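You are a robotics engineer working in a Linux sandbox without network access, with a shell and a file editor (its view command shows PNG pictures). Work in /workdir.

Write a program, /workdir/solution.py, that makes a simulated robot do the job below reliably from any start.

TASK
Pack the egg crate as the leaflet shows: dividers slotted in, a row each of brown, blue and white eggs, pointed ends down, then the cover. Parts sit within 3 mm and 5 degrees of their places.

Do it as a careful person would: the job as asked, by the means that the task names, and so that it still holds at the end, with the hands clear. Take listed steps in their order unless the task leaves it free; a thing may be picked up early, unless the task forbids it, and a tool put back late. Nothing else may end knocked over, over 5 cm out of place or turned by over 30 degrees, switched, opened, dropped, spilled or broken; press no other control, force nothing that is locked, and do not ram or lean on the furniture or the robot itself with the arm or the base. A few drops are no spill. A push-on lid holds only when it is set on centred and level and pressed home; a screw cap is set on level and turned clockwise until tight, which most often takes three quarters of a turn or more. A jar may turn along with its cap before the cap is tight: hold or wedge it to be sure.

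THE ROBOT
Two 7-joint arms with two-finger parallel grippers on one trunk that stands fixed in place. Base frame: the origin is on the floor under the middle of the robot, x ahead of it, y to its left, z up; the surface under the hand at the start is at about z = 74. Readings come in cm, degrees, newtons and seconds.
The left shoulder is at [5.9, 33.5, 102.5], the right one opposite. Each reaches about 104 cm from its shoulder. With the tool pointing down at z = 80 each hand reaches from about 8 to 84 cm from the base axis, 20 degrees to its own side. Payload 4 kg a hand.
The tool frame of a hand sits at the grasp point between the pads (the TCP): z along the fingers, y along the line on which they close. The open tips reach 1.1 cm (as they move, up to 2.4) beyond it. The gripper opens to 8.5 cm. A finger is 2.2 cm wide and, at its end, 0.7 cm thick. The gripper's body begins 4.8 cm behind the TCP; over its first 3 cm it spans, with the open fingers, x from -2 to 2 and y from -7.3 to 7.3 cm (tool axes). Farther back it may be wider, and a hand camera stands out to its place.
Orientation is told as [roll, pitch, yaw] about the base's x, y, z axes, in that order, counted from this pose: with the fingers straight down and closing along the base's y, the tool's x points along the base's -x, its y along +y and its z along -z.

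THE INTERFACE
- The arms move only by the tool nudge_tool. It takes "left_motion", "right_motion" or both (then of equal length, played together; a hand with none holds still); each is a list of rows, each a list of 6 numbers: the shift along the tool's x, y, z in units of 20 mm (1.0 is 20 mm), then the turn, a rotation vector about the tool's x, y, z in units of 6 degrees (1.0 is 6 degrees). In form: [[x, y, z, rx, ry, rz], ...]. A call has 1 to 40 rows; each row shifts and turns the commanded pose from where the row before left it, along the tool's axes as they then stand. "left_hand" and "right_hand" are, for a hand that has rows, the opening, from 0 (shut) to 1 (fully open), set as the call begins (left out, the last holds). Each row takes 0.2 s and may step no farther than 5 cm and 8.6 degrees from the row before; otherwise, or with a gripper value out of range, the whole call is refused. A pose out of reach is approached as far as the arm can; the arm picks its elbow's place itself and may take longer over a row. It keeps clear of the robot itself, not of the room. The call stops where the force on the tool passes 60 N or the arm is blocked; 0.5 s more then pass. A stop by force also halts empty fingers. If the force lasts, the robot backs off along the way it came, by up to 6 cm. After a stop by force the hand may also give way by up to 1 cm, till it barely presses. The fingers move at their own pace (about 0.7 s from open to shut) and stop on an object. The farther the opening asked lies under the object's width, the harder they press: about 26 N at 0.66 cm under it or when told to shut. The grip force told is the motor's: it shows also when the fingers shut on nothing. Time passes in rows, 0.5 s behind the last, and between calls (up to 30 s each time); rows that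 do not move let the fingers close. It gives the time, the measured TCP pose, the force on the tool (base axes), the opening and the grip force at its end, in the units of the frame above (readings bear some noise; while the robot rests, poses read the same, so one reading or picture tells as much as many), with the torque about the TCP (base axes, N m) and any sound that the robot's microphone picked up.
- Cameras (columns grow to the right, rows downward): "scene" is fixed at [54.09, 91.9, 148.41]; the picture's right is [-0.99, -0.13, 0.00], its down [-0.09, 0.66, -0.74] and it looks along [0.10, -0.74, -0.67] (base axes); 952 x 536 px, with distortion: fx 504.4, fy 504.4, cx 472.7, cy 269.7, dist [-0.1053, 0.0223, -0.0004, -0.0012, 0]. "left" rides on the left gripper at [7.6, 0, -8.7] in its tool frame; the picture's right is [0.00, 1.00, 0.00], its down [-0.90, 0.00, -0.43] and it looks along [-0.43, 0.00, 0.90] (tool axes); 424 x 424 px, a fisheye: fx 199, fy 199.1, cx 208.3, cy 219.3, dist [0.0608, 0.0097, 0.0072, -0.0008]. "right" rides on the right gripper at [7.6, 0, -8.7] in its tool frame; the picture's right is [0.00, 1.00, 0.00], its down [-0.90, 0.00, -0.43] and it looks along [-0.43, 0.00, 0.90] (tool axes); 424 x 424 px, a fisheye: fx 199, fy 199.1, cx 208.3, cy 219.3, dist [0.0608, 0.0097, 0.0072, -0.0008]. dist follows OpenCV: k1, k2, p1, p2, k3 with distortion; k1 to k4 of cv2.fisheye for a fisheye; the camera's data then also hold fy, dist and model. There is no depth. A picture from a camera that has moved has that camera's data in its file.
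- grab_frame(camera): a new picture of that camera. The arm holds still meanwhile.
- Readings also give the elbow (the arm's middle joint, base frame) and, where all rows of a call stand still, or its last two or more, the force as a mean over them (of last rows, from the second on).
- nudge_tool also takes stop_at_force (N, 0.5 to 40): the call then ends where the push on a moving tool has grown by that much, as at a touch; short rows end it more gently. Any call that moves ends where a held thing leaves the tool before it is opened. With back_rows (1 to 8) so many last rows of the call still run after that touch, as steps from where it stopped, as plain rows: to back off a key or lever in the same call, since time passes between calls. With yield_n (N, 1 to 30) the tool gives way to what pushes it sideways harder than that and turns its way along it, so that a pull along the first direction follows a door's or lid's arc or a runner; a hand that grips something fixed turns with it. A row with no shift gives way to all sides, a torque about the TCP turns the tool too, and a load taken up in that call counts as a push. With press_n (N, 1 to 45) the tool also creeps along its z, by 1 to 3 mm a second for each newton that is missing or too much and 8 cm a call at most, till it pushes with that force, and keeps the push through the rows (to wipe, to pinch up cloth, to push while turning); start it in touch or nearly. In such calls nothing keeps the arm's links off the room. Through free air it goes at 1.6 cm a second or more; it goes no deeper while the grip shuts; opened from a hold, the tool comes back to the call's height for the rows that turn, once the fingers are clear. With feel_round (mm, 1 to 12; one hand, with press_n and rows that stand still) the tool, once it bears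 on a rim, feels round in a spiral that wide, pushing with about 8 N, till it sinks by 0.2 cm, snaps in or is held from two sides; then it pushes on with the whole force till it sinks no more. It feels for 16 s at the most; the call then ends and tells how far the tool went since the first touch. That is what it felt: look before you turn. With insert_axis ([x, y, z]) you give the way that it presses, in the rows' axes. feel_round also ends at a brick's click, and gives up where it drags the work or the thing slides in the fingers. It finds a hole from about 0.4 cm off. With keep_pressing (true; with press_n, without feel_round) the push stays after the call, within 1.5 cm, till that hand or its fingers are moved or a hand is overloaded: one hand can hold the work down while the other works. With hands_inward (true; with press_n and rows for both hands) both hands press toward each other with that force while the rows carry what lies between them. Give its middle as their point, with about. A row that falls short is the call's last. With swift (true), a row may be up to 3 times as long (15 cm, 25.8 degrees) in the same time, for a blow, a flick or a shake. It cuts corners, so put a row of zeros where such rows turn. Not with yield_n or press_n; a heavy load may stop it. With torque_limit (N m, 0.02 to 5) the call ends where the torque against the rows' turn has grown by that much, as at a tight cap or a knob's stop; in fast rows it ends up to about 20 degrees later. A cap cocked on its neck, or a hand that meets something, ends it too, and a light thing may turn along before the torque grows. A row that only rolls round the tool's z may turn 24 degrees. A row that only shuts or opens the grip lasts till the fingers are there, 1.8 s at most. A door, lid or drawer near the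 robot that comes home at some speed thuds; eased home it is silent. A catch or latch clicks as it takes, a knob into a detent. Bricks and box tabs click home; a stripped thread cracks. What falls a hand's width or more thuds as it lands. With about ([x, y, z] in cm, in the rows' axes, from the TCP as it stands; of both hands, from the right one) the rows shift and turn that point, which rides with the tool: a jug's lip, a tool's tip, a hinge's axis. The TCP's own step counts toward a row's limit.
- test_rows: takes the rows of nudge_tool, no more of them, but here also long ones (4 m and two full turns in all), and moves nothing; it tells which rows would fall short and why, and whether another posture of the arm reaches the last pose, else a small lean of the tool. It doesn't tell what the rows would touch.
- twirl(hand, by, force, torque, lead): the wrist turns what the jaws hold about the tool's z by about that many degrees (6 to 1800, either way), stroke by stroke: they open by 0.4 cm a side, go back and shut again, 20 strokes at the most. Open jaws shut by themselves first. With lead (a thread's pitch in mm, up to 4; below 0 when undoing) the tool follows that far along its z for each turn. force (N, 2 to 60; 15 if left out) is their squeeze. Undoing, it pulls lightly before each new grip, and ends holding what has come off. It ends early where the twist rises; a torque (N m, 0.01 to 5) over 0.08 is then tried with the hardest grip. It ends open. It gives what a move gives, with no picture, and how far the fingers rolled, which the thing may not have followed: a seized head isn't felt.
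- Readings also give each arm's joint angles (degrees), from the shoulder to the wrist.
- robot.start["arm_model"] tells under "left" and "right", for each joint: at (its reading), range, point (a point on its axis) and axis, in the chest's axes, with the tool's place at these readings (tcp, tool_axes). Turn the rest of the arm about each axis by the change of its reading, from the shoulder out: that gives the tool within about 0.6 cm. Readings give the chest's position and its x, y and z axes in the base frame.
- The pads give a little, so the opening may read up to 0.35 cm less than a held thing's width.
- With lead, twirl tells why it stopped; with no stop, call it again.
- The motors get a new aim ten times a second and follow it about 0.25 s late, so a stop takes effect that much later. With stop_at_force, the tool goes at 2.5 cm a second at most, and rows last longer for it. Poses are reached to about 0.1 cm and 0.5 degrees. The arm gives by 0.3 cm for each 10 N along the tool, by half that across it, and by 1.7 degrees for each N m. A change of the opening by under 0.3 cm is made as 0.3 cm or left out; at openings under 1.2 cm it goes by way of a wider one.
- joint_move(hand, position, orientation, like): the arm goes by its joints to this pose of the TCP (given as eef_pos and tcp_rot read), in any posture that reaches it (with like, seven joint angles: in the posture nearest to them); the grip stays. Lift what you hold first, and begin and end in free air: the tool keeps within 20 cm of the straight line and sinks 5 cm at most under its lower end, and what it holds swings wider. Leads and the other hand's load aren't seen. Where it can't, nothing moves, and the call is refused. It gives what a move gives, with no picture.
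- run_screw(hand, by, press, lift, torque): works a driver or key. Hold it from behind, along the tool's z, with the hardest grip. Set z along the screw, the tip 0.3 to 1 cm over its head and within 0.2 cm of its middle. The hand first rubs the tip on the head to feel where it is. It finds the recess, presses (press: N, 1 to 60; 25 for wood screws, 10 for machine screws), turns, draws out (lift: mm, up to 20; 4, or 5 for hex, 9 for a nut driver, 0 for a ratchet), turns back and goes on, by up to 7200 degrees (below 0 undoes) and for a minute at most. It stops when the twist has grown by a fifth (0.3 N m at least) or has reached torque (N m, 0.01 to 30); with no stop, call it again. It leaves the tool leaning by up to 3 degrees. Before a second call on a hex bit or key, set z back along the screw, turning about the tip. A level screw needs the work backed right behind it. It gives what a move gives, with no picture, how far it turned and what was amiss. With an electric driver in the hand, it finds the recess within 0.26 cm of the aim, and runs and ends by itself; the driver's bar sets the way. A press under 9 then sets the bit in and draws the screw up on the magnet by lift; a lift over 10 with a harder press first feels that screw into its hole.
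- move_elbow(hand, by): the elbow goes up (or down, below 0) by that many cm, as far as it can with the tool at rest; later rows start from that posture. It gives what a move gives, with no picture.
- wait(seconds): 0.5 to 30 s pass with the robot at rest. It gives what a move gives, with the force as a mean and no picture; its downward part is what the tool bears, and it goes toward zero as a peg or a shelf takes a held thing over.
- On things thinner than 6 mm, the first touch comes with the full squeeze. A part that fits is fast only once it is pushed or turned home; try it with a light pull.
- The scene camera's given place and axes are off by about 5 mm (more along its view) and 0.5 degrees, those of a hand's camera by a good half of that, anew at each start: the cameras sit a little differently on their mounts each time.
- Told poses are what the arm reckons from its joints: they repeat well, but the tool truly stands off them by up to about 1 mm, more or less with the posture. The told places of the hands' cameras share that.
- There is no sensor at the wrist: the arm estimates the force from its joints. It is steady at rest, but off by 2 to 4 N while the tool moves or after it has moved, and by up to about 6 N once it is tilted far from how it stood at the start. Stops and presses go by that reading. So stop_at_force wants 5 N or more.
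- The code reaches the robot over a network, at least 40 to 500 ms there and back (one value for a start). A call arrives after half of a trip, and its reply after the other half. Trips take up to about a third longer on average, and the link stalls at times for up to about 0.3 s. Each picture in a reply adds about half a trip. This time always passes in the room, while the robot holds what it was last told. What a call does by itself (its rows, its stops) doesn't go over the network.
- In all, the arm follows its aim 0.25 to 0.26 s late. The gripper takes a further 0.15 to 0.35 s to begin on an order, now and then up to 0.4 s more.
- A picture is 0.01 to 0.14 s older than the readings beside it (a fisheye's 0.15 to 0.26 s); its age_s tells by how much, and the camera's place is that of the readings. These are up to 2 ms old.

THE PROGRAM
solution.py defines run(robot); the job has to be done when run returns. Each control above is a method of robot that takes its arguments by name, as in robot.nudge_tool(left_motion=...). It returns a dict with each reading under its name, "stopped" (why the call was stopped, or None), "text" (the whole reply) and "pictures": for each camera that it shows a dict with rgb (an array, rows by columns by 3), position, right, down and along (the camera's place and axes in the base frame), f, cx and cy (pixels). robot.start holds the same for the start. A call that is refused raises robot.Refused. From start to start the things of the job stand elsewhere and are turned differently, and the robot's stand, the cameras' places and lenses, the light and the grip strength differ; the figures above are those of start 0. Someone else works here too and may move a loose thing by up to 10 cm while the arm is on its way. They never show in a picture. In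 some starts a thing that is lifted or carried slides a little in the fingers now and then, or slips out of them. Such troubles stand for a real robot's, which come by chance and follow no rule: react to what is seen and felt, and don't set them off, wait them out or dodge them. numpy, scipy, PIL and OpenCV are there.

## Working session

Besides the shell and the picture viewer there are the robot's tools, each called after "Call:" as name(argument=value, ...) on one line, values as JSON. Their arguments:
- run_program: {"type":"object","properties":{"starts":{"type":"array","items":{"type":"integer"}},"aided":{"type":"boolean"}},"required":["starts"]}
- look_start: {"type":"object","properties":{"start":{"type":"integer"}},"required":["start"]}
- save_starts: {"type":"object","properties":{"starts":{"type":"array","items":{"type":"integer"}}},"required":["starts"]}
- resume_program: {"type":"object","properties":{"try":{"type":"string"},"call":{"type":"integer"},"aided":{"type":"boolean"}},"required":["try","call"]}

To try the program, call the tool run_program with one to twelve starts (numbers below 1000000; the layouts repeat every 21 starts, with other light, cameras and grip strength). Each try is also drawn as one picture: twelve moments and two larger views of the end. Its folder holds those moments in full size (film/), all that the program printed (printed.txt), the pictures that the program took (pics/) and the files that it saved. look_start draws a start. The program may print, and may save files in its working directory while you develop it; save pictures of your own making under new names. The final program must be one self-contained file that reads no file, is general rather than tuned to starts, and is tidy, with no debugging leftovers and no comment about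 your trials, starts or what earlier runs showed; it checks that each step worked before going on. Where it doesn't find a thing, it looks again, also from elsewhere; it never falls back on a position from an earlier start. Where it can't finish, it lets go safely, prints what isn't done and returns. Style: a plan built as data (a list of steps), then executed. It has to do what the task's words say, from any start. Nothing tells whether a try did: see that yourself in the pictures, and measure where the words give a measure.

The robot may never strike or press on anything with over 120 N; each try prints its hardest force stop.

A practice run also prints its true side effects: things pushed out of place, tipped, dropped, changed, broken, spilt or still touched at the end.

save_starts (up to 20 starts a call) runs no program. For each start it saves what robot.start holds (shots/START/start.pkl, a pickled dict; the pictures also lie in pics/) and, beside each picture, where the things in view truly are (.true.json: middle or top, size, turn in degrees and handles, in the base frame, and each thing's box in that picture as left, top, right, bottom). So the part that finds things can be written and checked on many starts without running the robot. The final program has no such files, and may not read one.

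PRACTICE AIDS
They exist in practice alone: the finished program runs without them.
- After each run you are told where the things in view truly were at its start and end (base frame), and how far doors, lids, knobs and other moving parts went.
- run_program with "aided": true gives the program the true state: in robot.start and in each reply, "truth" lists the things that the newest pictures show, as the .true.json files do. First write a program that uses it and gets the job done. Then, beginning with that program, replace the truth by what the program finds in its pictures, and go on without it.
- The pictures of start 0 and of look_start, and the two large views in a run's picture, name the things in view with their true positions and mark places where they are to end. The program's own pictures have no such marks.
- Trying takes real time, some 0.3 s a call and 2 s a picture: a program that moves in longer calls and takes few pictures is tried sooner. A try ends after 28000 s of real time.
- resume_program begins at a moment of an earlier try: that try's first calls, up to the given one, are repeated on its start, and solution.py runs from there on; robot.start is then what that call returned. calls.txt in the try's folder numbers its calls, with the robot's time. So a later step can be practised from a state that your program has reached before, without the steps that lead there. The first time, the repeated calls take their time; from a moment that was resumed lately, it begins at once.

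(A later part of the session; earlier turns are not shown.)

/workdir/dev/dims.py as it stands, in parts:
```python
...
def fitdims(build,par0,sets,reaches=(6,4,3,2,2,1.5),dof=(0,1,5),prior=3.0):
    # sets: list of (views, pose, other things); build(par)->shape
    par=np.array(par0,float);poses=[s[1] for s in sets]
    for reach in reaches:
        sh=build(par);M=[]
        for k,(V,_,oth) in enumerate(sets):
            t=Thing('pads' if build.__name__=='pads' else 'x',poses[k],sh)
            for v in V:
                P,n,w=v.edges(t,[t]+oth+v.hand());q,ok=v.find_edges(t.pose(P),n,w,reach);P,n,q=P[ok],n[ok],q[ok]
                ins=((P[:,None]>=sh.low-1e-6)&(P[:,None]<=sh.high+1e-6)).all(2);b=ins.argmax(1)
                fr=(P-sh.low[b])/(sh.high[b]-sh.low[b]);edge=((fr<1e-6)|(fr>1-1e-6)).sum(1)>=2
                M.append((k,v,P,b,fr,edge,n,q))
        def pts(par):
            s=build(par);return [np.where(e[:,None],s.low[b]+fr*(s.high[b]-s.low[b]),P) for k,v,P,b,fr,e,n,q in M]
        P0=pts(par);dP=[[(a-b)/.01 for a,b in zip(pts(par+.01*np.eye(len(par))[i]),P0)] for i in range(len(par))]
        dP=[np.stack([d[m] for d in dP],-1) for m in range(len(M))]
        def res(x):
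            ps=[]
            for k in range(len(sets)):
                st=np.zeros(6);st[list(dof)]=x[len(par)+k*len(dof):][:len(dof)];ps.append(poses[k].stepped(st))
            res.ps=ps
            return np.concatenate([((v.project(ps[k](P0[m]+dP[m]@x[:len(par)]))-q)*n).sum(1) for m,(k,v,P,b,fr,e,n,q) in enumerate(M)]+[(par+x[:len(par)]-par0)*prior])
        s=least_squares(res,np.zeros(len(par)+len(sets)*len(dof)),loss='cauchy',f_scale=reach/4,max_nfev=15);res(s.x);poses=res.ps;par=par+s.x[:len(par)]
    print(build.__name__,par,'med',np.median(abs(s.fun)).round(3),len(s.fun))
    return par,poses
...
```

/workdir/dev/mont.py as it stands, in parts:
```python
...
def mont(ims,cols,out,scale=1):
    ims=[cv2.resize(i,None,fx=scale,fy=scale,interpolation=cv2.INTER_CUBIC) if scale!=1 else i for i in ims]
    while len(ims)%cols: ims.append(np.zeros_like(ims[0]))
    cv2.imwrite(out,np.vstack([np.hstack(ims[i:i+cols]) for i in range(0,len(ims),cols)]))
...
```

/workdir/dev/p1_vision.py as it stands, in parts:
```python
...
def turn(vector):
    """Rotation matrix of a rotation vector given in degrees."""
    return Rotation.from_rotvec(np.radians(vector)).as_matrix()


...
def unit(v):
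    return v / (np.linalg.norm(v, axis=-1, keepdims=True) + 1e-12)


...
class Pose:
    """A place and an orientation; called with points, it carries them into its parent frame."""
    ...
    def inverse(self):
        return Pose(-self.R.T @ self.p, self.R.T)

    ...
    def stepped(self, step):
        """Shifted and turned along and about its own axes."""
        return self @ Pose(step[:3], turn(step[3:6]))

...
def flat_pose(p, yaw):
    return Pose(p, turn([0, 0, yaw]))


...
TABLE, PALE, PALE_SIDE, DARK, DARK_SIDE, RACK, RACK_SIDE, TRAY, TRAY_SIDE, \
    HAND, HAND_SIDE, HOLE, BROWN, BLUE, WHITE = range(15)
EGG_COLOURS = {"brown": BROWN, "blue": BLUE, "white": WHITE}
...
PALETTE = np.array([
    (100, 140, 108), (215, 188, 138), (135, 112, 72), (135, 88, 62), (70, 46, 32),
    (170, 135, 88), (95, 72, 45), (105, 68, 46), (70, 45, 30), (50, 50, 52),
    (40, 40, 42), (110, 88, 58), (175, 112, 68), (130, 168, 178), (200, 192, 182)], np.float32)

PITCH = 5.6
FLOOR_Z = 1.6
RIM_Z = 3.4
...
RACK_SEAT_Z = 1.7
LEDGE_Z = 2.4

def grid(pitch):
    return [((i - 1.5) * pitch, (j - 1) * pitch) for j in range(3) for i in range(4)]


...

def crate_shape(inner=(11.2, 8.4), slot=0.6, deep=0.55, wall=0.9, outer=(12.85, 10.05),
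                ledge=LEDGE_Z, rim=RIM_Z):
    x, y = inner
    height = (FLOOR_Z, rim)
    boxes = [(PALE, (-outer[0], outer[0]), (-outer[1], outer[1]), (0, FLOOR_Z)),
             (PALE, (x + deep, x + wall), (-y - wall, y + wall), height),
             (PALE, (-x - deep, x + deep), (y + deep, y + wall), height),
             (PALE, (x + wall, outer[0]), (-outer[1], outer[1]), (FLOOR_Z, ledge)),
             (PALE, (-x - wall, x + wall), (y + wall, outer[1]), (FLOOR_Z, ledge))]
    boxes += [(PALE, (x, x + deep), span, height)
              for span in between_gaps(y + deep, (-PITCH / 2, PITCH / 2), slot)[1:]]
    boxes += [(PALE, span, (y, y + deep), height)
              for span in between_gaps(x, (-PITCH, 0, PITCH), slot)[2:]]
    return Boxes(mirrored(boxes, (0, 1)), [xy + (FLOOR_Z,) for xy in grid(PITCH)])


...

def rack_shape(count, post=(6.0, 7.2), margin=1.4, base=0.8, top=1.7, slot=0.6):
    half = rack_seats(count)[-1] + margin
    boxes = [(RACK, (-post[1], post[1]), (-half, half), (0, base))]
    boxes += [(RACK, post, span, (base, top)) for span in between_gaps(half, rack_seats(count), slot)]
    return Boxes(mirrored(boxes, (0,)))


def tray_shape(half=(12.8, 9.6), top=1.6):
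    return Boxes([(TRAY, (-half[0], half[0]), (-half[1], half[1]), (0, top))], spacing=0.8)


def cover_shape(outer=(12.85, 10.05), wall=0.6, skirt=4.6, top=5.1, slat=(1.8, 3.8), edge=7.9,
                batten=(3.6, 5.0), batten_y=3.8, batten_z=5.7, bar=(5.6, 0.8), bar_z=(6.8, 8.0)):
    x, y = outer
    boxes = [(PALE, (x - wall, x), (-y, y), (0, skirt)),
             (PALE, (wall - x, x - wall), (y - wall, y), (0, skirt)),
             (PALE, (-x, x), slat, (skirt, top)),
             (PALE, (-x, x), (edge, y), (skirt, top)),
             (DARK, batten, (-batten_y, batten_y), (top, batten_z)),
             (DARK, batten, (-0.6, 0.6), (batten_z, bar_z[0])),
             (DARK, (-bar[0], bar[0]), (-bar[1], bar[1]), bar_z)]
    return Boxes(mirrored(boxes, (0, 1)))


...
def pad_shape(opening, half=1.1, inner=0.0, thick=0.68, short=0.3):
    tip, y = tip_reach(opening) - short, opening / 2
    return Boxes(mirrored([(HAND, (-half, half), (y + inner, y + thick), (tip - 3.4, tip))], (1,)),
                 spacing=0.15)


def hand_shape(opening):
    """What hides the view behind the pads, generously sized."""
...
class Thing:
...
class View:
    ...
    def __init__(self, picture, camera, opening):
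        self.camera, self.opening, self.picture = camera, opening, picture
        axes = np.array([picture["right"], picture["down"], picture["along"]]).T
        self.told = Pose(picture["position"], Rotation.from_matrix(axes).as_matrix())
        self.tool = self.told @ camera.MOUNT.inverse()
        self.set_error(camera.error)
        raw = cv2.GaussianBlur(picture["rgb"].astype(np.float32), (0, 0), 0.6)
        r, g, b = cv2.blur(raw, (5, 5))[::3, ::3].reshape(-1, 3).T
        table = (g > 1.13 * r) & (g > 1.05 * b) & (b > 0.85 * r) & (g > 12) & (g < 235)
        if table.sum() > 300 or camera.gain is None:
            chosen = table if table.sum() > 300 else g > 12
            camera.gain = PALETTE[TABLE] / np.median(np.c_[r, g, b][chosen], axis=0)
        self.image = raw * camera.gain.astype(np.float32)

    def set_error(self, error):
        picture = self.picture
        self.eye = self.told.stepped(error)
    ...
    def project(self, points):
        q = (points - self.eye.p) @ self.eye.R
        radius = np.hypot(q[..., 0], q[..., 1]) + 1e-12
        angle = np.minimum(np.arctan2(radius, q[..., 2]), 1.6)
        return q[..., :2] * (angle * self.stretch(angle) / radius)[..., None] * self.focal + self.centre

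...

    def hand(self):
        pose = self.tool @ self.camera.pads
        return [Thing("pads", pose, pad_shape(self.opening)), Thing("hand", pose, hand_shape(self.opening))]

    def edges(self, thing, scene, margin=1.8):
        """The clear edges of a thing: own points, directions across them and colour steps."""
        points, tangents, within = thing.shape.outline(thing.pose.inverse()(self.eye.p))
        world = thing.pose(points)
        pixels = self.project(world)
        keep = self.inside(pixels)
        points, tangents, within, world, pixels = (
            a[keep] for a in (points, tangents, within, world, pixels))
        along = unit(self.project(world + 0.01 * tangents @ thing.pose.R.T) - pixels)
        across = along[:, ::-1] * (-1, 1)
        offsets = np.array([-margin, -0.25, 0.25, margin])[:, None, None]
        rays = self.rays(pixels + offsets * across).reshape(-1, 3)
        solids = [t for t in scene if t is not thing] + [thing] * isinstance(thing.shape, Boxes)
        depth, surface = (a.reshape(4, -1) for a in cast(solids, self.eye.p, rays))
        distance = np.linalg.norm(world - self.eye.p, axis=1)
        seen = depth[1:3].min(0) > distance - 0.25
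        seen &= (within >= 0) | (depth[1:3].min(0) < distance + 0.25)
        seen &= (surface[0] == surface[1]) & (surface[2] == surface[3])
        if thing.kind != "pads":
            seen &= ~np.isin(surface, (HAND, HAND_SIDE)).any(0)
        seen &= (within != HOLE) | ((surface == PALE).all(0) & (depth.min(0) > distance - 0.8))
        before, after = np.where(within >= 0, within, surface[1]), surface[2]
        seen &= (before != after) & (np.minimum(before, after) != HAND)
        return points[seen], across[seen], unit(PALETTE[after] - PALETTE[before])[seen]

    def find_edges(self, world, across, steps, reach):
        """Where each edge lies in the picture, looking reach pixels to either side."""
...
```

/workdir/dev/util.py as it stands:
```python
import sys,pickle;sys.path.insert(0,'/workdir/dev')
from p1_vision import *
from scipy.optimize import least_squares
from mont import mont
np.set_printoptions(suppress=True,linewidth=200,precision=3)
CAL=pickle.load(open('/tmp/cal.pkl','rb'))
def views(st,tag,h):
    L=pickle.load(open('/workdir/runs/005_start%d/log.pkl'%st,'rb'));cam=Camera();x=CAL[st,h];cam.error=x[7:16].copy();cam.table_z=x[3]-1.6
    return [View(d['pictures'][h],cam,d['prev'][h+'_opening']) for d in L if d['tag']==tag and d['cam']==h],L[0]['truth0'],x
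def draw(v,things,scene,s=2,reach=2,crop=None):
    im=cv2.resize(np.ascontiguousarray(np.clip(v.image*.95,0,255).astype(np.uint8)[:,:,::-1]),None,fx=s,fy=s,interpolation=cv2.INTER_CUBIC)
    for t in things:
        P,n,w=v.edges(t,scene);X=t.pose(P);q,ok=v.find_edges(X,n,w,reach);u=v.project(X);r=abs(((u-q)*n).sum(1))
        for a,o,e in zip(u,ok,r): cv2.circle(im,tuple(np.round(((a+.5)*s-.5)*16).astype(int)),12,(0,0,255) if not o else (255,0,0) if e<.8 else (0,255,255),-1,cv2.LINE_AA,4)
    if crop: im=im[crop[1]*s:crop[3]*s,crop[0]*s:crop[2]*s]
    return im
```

View /tmp/a.png

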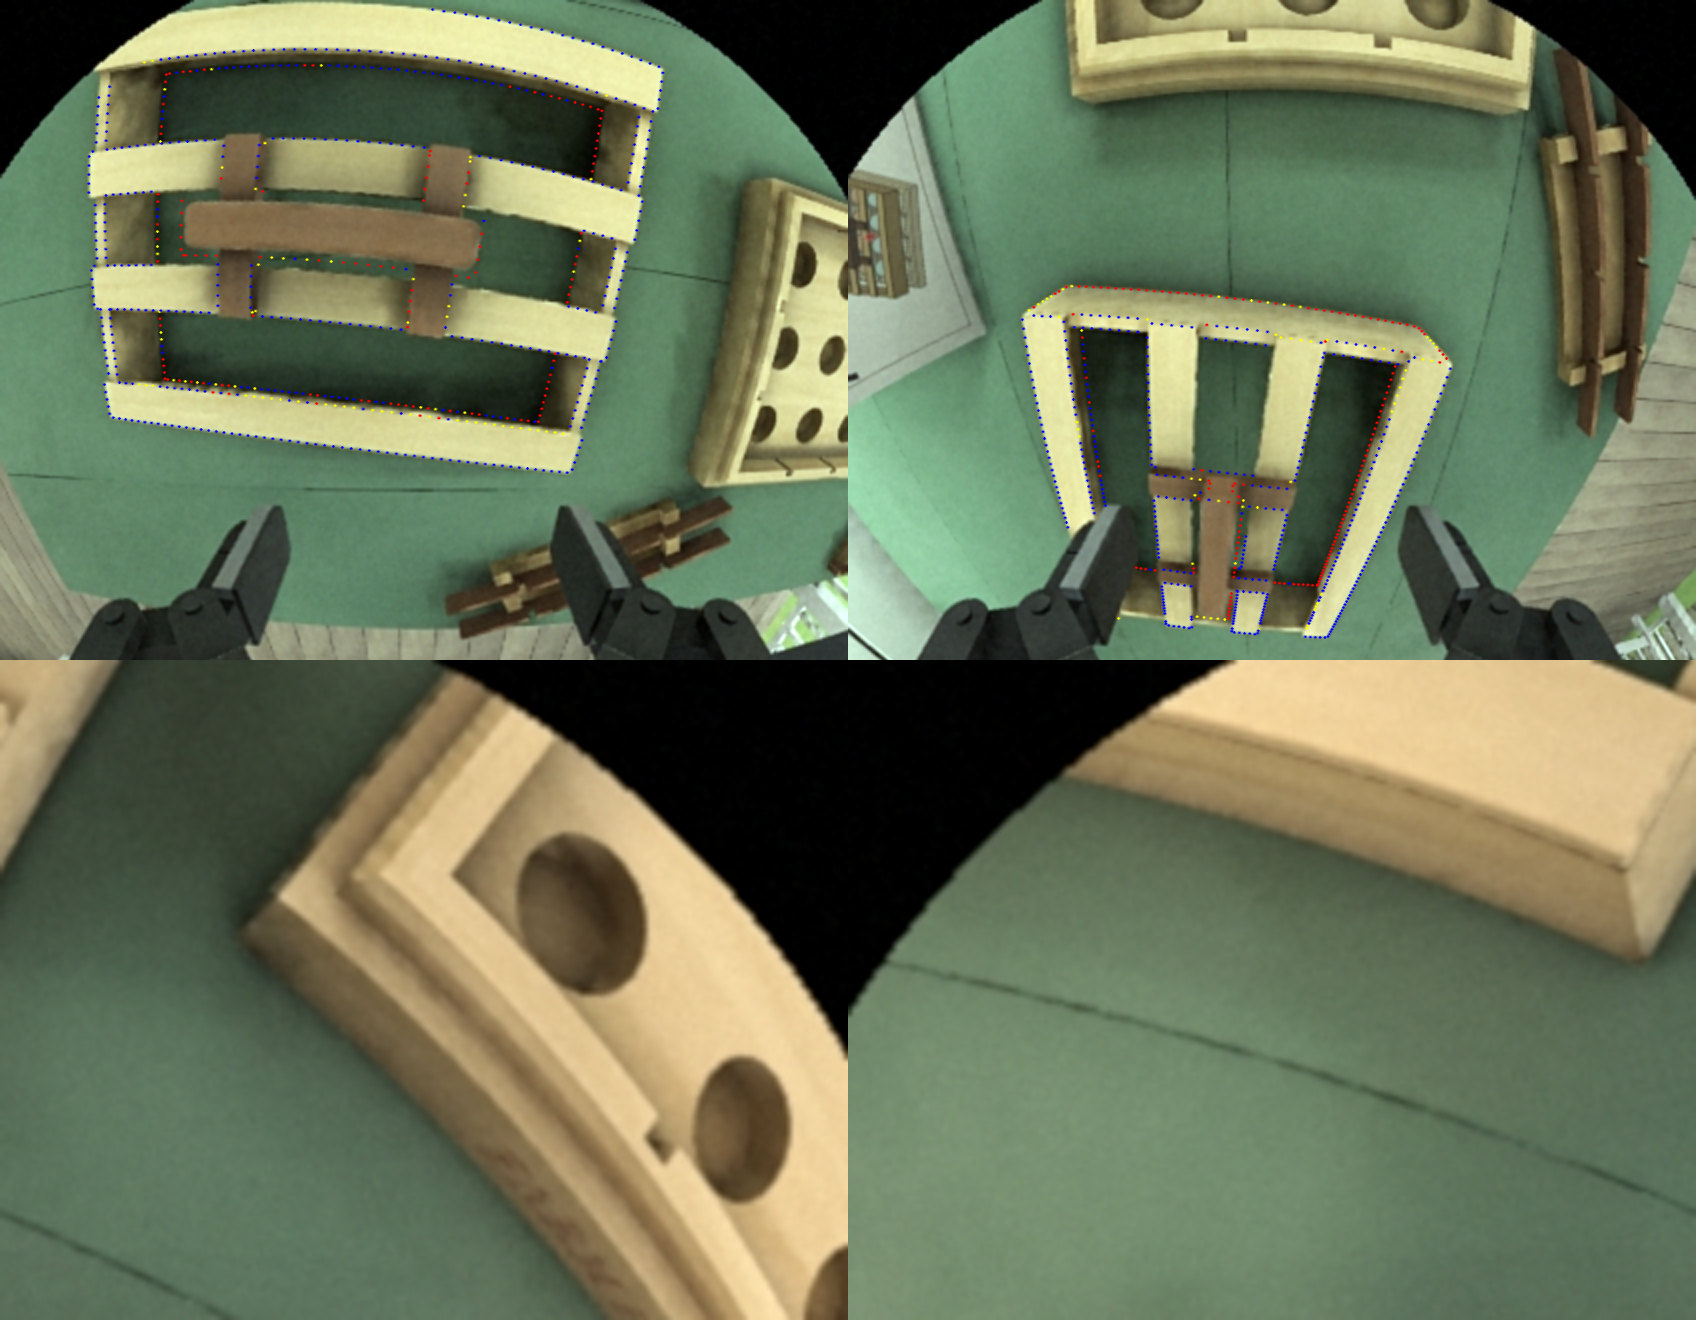

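```bash
cd /workdir; python3 - <<'EOF'
s=open('dev/p1_vision.py').read()
s=s.replace("""PITCH = 5.6
""",'''

def colour_step(a, b):
    """The direction in colour that best tells b from a, whatever their shading."""
    spread = 0.06 * (np.outer(a, a) + np.outer(b, b)) + 200 * np.eye(3)
    return unit(np.linalg.solve(spread, b - a))


STEPS = np.array([[colour_step(a, b) for b in PALETTE] for a in PALETTE])

PITCH = 5.6
''',1).replace("unit(PALETTE[after] - PALETTE[before])[seen]","STEPS[before, after][seen]")
s=s.replace("LEDGE_Z = 2.4","LEDGE_Z = 2.2").replace("deep=0.55","deep=0.52")
s+='''

def solve(residuals, count, scale, prior):
    """Robust least squares for a small step; prior is the spread allowed to each unknown."""
    start = residuals(np.zeros(count))
    slopes = np.stack([(residuals(0.01 * e) - start) / 0.01 for e in np.eye(count)], 1)
    step = np.zeros(count)
    for _ in range(8):
        weights = 1 / (1 + ((start + slopes @ step) / scale) ** 2)
        normal = slopes.T @ (weights[:, None] * slopes) + np.diag(1 / np.square(prior))
        step = -np.linalg.solve(normal, slopes.T @ (weights * start))
    return step, start + slopes @ step, np.sqrt(np.diag(np.linalg.inv(normal)))


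class Fit:
    """How well a model agrees with the pictures: edges expected, share found, doubt per pixel."""

    def __init__(self, expected, residuals, doubt):
        self.expected, self.doubt = expected, doubt
        self.share = (abs(residuals) < 0.9).sum() / max(expected, 1)

    def good(self, share=0.6, expected=25):
        return self.share >= share and self.expected >= expected


ON_TABLE = (0, 1, 5)


def fit(group, views, scene, free=ON_TABLE, reaches=(6, 3, 2), spread=None):
    """Move the things of the group as one, in the first one's free axes, onto their edges."""
    spread = np.full(len(free), 3.0) if spread is None else spread
    scene = [t for t in scene if t not in group] + list(group)

    def motion(step):
        full = np.zeros(6)
        full[list(free)] = step
        return group[0].pose.stepped(full) @ group[0].pose.inverse()

    for reach in reaches:
        matches, expected = [], 0
        for view, thing in itertools.product(views, group):
            points, across, steps = view.edges(thing, scene + view.hand)
            found, clear = view.find_edges(thing.pose(points), across, steps, reach)
            matches.append((view, thing.pose(points)[clear], across[clear], found[clear]))
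            expected += len(points)

        def residuals(step):
            move = motion(step)
            return np.concatenate([((view.project(move(world)) - found) * across).sum(1)
                                   for view, world, across, found in matches])

        step, left, doubt = solve(residuals, len(free), reach / 4, spread)
        move = motion(step)
        for thing in group:
            thing.pose = move @ thing.pose
    return Fit(expected, left, doubt)
'''
s=s.replace('''        self.image = raw * camera.gain.astype(np.float32)
''','''        self.image = raw * camera.gain.astype(np.float32)
        pads = self.tool @ camera.pads
        self.hand = [Thing("pads", pads, pad_shape(opening)), Thing("hand", pads, hand_shape(opening))]
''').replace('''    def hand(self):
        pose = self.tool @ self.camera.pads
        return [Thing("pads", pose, pad_shape(self.opening)), Thing("hand", pose, hand_shape(self.opening))]

''','')
open('dev/p1_vision.py','w').write(s)
EOF
sed -i 's/v.hand()/v.hand/g' dev/dims.py
cat > dev/dims2.py <<'EOF'
from dims import *
def cover(p): return cover_shape(p[0:2],p[2],p[3],p[4],p[5:7],p[7],p[8:10],p[10],p[11],p[12:14],p[14:16])
V,tr,x=views(23,'cover','left');L4=pickle.load(open('runs/004_start0/log.pkl','rb'))
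V0,tr,x0=views(0,'cover','left');t=Thing('cover',flat_pose([72,46,x0[3]-1.6],-95),cover([12.85,10.05,.6,4.6,5.1,1.7,3.9,7.85,3.5,5,3.7,5.8,5.6,.8,7,8]))
best=None
for dx in (-2,0,2):
  for dy in (-2,0,2):
    t.pose=flat_pose([71+dx,46+dy,x0[3]-1.6],-90);f=fit([t],V0[:1],[],reaches=(12,8,6,3,2))
    if best is None or f.share>best[0]: best=(f.share,t.pose)
print(best[0],best[1].p,best[1].yaw)
par,poses=fitdims(cover,[12.85,10.05,.6,4.6,5.1,1.7,3.9,7.85,3.5,5,3.7,5.8,5.6,.8,7,8],[(V,flat_pose([73.06,49.48,x[3]-1.6],-97.1),[]),(V0,best[1],[])])
c=Thing('cover',poses[1],cover(par));ims=[draw(v,[c],[c]+v.hand,crop=(50,80,374,330)) for v in V0[:2]]
for kind,h,n in (('long','left',2),('short','right',3)):
    sets=[]
    for st in S:
        V,tr,x=views(st,kind,h);E=[e for e in tr if e['name']==kind+' divider']
        D=[Thing(kind,flat_pose([*e['centre'][:2],x[3]+.1],e['yaw'])) for e in E]
        fit(D,V,[],free=(0,1,2,5))
        for d in D: f=fit([d],V,D,free=(0,1,2,5),reaches=(3,2,2))
        print(st,kind,[(d.pose.p-e['centre']).round(2) for d,e in zip(D,E)],[round(d.pose.yaw,2) for d in D],round(f.share,2),f.expected,x[3].round(2))
        sets.append((V,flat_pose([*np.mean([d.pose.p for d in D],0)[:2],x[3]-1.6],D[0].pose.yaw),D))
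    def rack(p): return rack_shape(n,p[0:2],*p[2:])
    par,poses=fitdims(rack,[6,7.2,1.4,.8,1.7,.6],sets)
    r=Thing('r',poses[-1],rack(par));ims+=[draw(v,[r]+D,[r]+D+v.hand,crop=(50,80,374,330)) for v in V[:2]]
mont(ims,2,'/tmp/a.png')
EOF
time python3 dev/dims2.py
```

```text
0.652542372881356 [71.552 46.095 73.935] -93.5602267190551
cover [12.915 10.124  0.673  4.643  5.037  1.668  3.957  7.849  3.432  4.996  3.912  5.877  5.579  0.871  7.     7.407] med 0.319 4469
0 long [array([-0.02, -0.1 ,  0.01]), array([ 0.03, -0.09,  0.05])] [np.float64(-67.11), np.float64(-67.1)] 0.66 509 75.54
3 long [array([-0.03,  0.01,  0.1 ]), array([0.01, 0.05, 0.04])] [np.float64(-106.72), np.float64(-106.73)] 0.55 485 75.65
14 long [array([-0.03,  0.04,  0.09]), array([-0.01, -0.02,  0.11])] [np.float64(-70.48), np.float64(-70.47)] 0.65 595 75.66
23 long [array([ 0.09, -0.07,  0.04]), array([ 0.13, -0.07,  0.02])] [np.float64(-67.16), np.float64(-67.16)] 0.62 597 75.62
rack [6.172 7.505 1.543 0.718 1.641 0.718] med 0.255 1139
0 short [array([ 0.11, -0.01, -0.08]), array([ 0.13, -0.06, -0.04]), array([ 0.12, -0.02,  0.  ])] [np.float64(-90.84), np.float64(-90.81), np.float64(-90.83)] 0.63 339 75.53
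3 short [array([ 0.11, -0.06, -0.1 ]), array([ 0.06, -0.09, -0.08]), array([ 0.09, -0.05, -0.07])] [np.float64(-78.91), np.float64(-78.87), np.float64(-78.86)] 0.63 366 75.52
14 short [array([ 0.02, -0.07, -0.09]), array([-0.04, -0.07, -0.12]), array([ 0. , -0.1, -0. ])] [np.float64(-79.78), np.float64(-79.73), np.float64(-79.76)] 0.65 280 75.49
23 short [array([ 0.01,  0.05, -0.05]), array([0.03, 0.07, 0.01]), array([0.  , 0.06, 0.03])] [np.float64(-93.17), np.float64(-93.19), np.float64(-93.25)] 0.59 291 75.59
rack [6.224 7.569 1.597 0.542 1.518 0.646] med 0.258 1502
real	0m8.111s
user	0m10.821s
sys	0m0.100s
```

View /tmp/a.png

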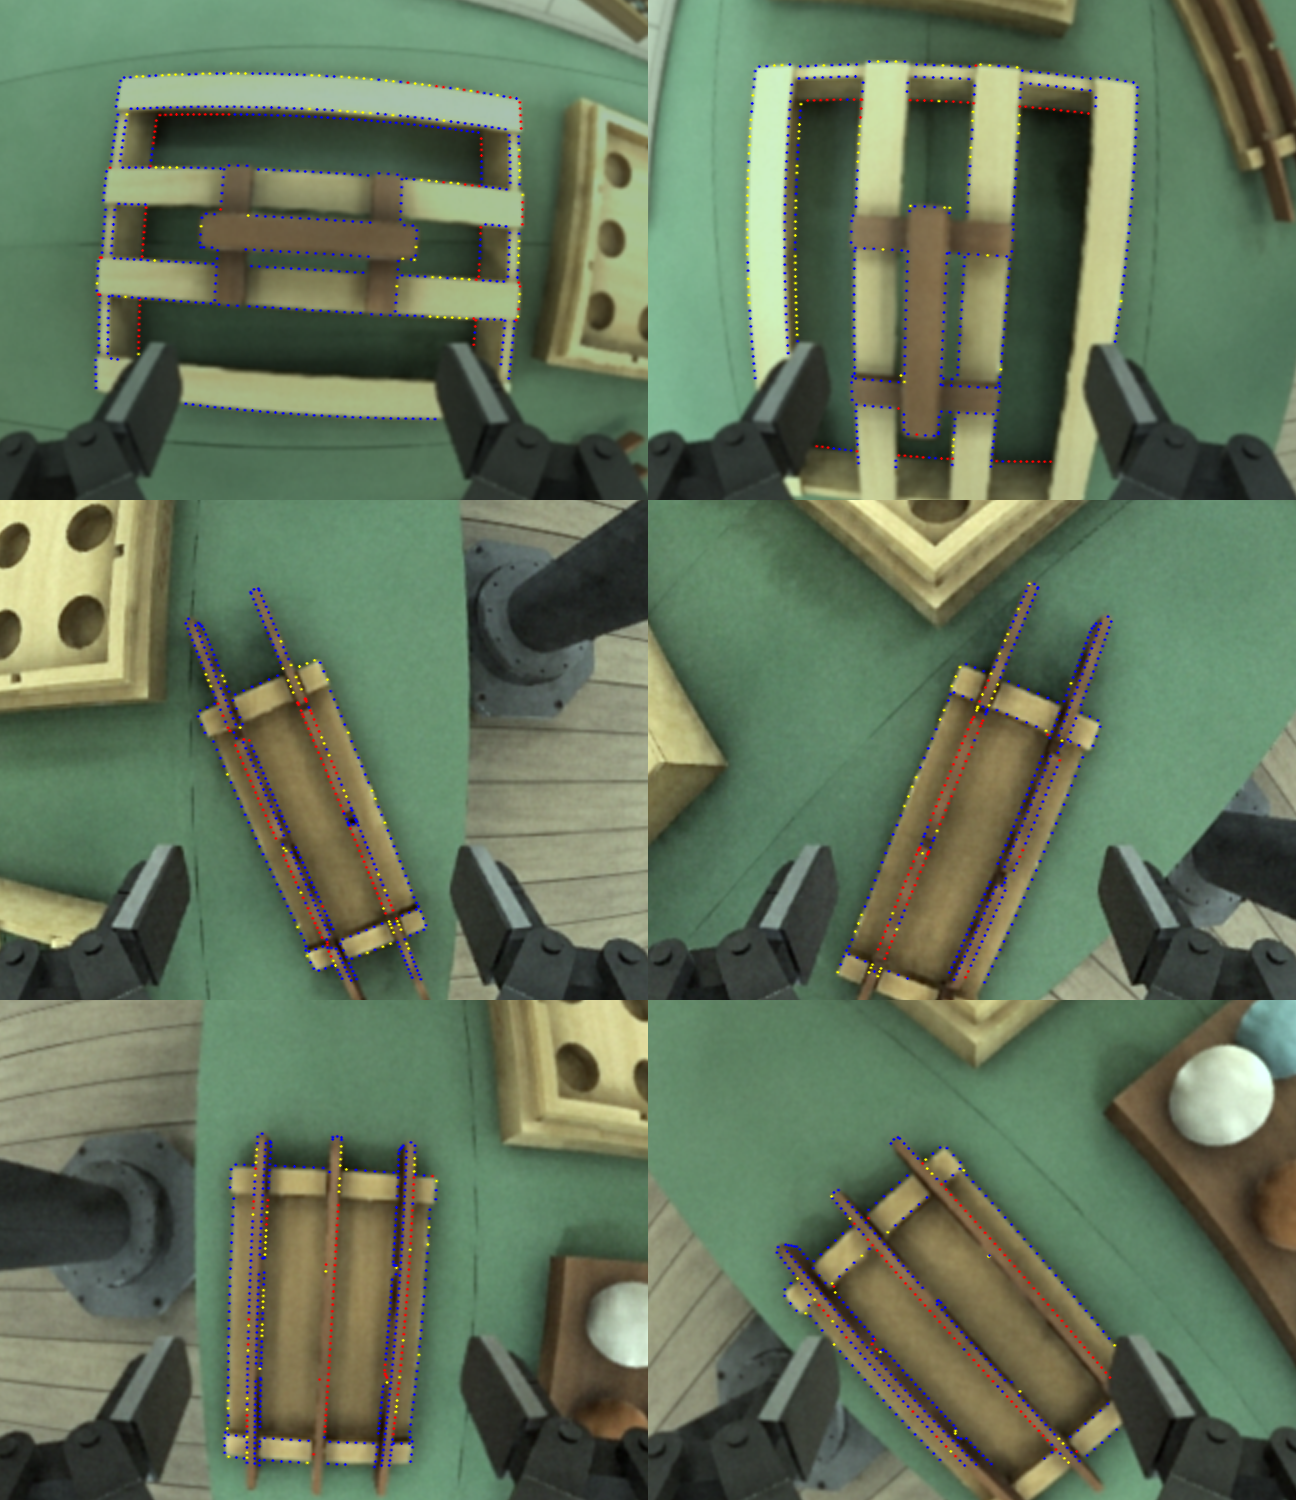

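```bash
cd /workdir; python3 - <<'EOF'
s=open('dev/p1_vision.py').read()
s=s.replace("""post=(6.0, 7.2), margin=1.4, base=0.8, top=1.7, slot=0.6""","post=(6.25, 7.5), margin=1.55, base=0.7, top=1.6, slot=0.66")
s=s.replace("""skirt=4.6, top=5.1, slat=(1.8, 3.8), edge=7.9,""","skirt=4.6, top=5.05, slat=(1.7, 3.9), edge=7.85,").replace("batten=(3.6, 5.0), batten_y=3.8, batten_z=5.7, bar=(5.6, 0.8), bar_z=(6.8, 8.0)","batten=(3.45, 5.0), batten_y=3.9, batten_z=5.85, bar=(5.55, 0.85), bar_z=(6.3, 7.5)")
s=s.replace("HAND, HAND_SIDE, HOLE, BROWN, BLUE, WHITE = range(15)","BOARD, BOARD_SIDE, HAND, HAND_SIDE, HOLE, BROWN, BLUE, WHITE = range(17)").replace("(70, 45, 30), (50, 50, 52),","(70, 45, 30), (120, 95, 60), (90, 70, 45), (50, 50, 52),")
s=s.replace("[(RACK, (-post[1], post[1])","[(BOARD, (-post[1], post[1])")
s=s.replace("""        self.image = raw * camera.gain.astype(np.float32)
""","""        self.image = raw * camera.gain.astype(np.float32)
        clipped = np.clip((raw - 232) / 15, 0, 1)
        for c in (1, 0):
            lacking = np.maximum(1.08 * self.image[..., c + 1] - self.image[..., c], 0)
            self.image[..., c] += lacking * clipped[..., c]
""")
open('dev/p1_vision.py','w').write(s)
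EOF
cat > dev/dims3.py <<'EOF'
from dims import *
import p1_vision as pv
COL=['white','brown','blue','brown','blue','white','brown','white','brown','blue','white','blue']
def trayof(tr,z):
    E=[e for e in tr if e['name'].endswith(' egg')];yaw=E[0]['yaw']
    c=np.array([e['centre'] for e in E if e['name']=='white egg']);g=np.array([grid(6.4)[i]+(0,) for i in (0,5,7,10)])
    return flat_pose([*(c.mean(0)-Rz(yaw)@g.mean(0))[:2],z],yaw)
Rz=lambda a:turn([0,0,a])
sets=[];EG=[]
for st in S:
    V,tr,x=views(st,'eggs','right');T=trayof(tr,x[3]-1.6)
    E=[Thing(c,T@Pose(g+(3.8,))) for c,g in zip(COL,grid(6.4))];tray=Thing('tray',T)
    f=fit(E,V,[tray],free=(0,1,2,5));print(st,f.share,f.expected,E[0].pose.p[2]-x[3]+1.6)
    T=E[0].pose@Pose(grid(6.4)[0]+(3.8,)).inverse();T.p[2]=x[3]-1.6
    sets.append((V,T,E))
def tray(p): return tray_shape(p[:2],p[2])
par,poses=fitdims(tray,[12.8,9.6,1.6],sets,reaches=(10,6,4,3,2,2))
# egg profile: residual in cm against latitude
rows=[]
for V,T,E in sets:
    tr=Thing('tray',T,tray(par))
    for e in E:
        for v in V:
            P,n,w=v.edges(e,E+[tr]+v.hand);X=e.pose(P);q,ok=v.find_edges(X,n,w,3)
            r=((q-v.project(X))*n).sum(1)*np.linalg.norm(X-v.eye.p,axis=1)/205
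            rows+=[(p[2]+e.pose.p[2]-T.p[2],p[2],a,e.shape.surface) for p,a in zip(P[ok],r[ok])]
rows=np.array(rows)
for z in np.arange(-2.4,2.4,.4):
    m=(rows[:,1]>=z)&(rows[:,1]<z+.4)
    if m.sum()>10: print(round(z+.2,1),m.sum(),[np.median(rows[m&(rows[:,3]==k),2]).round(3) for k in (BROWN,BLUE,WHITE)])
ims=[draw(v,E+[tr],E+[tr]+v.hand,crop=(50,80,374,330)) for v in V[1:3]]
mont(ims,2,'/tmp/a.png')
# pads
for g in range(4):
  sets=[]
  for st in S:
    for h in ('left','right'):
        V,tr,x=views(st,'grip',h);V2=views(st,'crate',h)[0];v=(V+[V2[1]])[g];cr=Thing('crate',flat_pose([x[0],x[1],x[3]-1.6],x[2]))
        v.hand=v.hand[1:];sets.append(([v],v.tool,[cr]))
  def pads(p): return pad_shape(sets[0][0][0].opening,*p)
  par,poses=fitdims(pads,[1.1,0,.68,.3],sets,reaches=(5,3,2,2),dof=(1,2),prior=3)
  print(sets[0][0][0].opening,np.array([(s[1].inverse()@p).p[1:] for s,p in zip(sets,poses)]).T)
EOF
time python3 dev/dims3.py
```

```text
0 0.9671551288529561 1979 3.8564962829555243
3 0.9846913580246913 2025 3.856263882682376
14 0.9777327935222672 1976 3.8504689072064964
23 0.9580093312597201 1929 3.8314693323111926
tray [12.822  9.617  1.632] med 0.192 637
-2.2 40 [np.float64(-0.063), np.float64(-0.089), np.float64(-0.016)]
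-1.8 317 [np.float64(-0.048), np.float64(-0.04), np.float64(-0.023)]
-1.4 804 [np.float64(-0.036), np.float64(-0.016), np.float64(-0.016)]
-1.0 578 [np.float64(-0.008), np.float64(-0.007), np.float64(-0.006)]
-0.6 1047 [np.float64(-0.007), np.float64(0.002), np.float64(0.0)]
-0.2 540 [np.float64(-0.01), np.float64(0.006), np.float64(0.005)]
0.2 1441 [np.float64(-0.011), np.float64(0.0), np.float64(0.002)]
0.6 1243 [np.float64(-0.006), np.float64(-0.005), np.float64(0.004)]
1.0 897 [np.float64(-0.014), np.float64(-0.002), np.float64(0.0)]
1.4 618 [np.float64(-0.028), np.float64(0.001), np.float64(-0.012)]
1.8 236 [np.float64(-0.042), np.float64(-0.014), np.float64(-0.048)]
pads [ 0.957 -0.011  0.746  0.3  ] med 0.176 474
5.31 [[ 0.018  0.045  0.005  0.003 -0.001  0.002  0.053  0.007]
 [ 0.227  0.21   0.237  0.242  0.156  0.257  0.271  0.194]]
pads [1.034 0.001 0.676 0.3  ] med 0.172 282
1.73 [[ 0.     0.043 -0.028 -0.    -0.007 -0.018  0.042  0.013]
 [ 0.107  0.059  0.13   0.158  0.077  0.063  0.167  0.132]]
pads [ 1.08  -0.021  0.652  0.3  ] med 0.132 228
0.48 [[ 0.021  0.039 -0.016 -0.009 -0.006 -0.003  0.052 -0.005]
 [ 0.031  0.011  0.062  0.046 -0.01   0.033  0.068 -0.004]]
pads [ 0.958 -0.029  0.797  0.3  ] med 0.184 601
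8.51 [[ 0.021  0.056 -0.008  0.002 -0.005  0.004  0.049  0.006]
 [ 0.275  0.299  0.279  0.287  0.204  0.28   0.304  0.232]]
real	0m6.451s
user	0m7.446s
sys	0m0.400s
```

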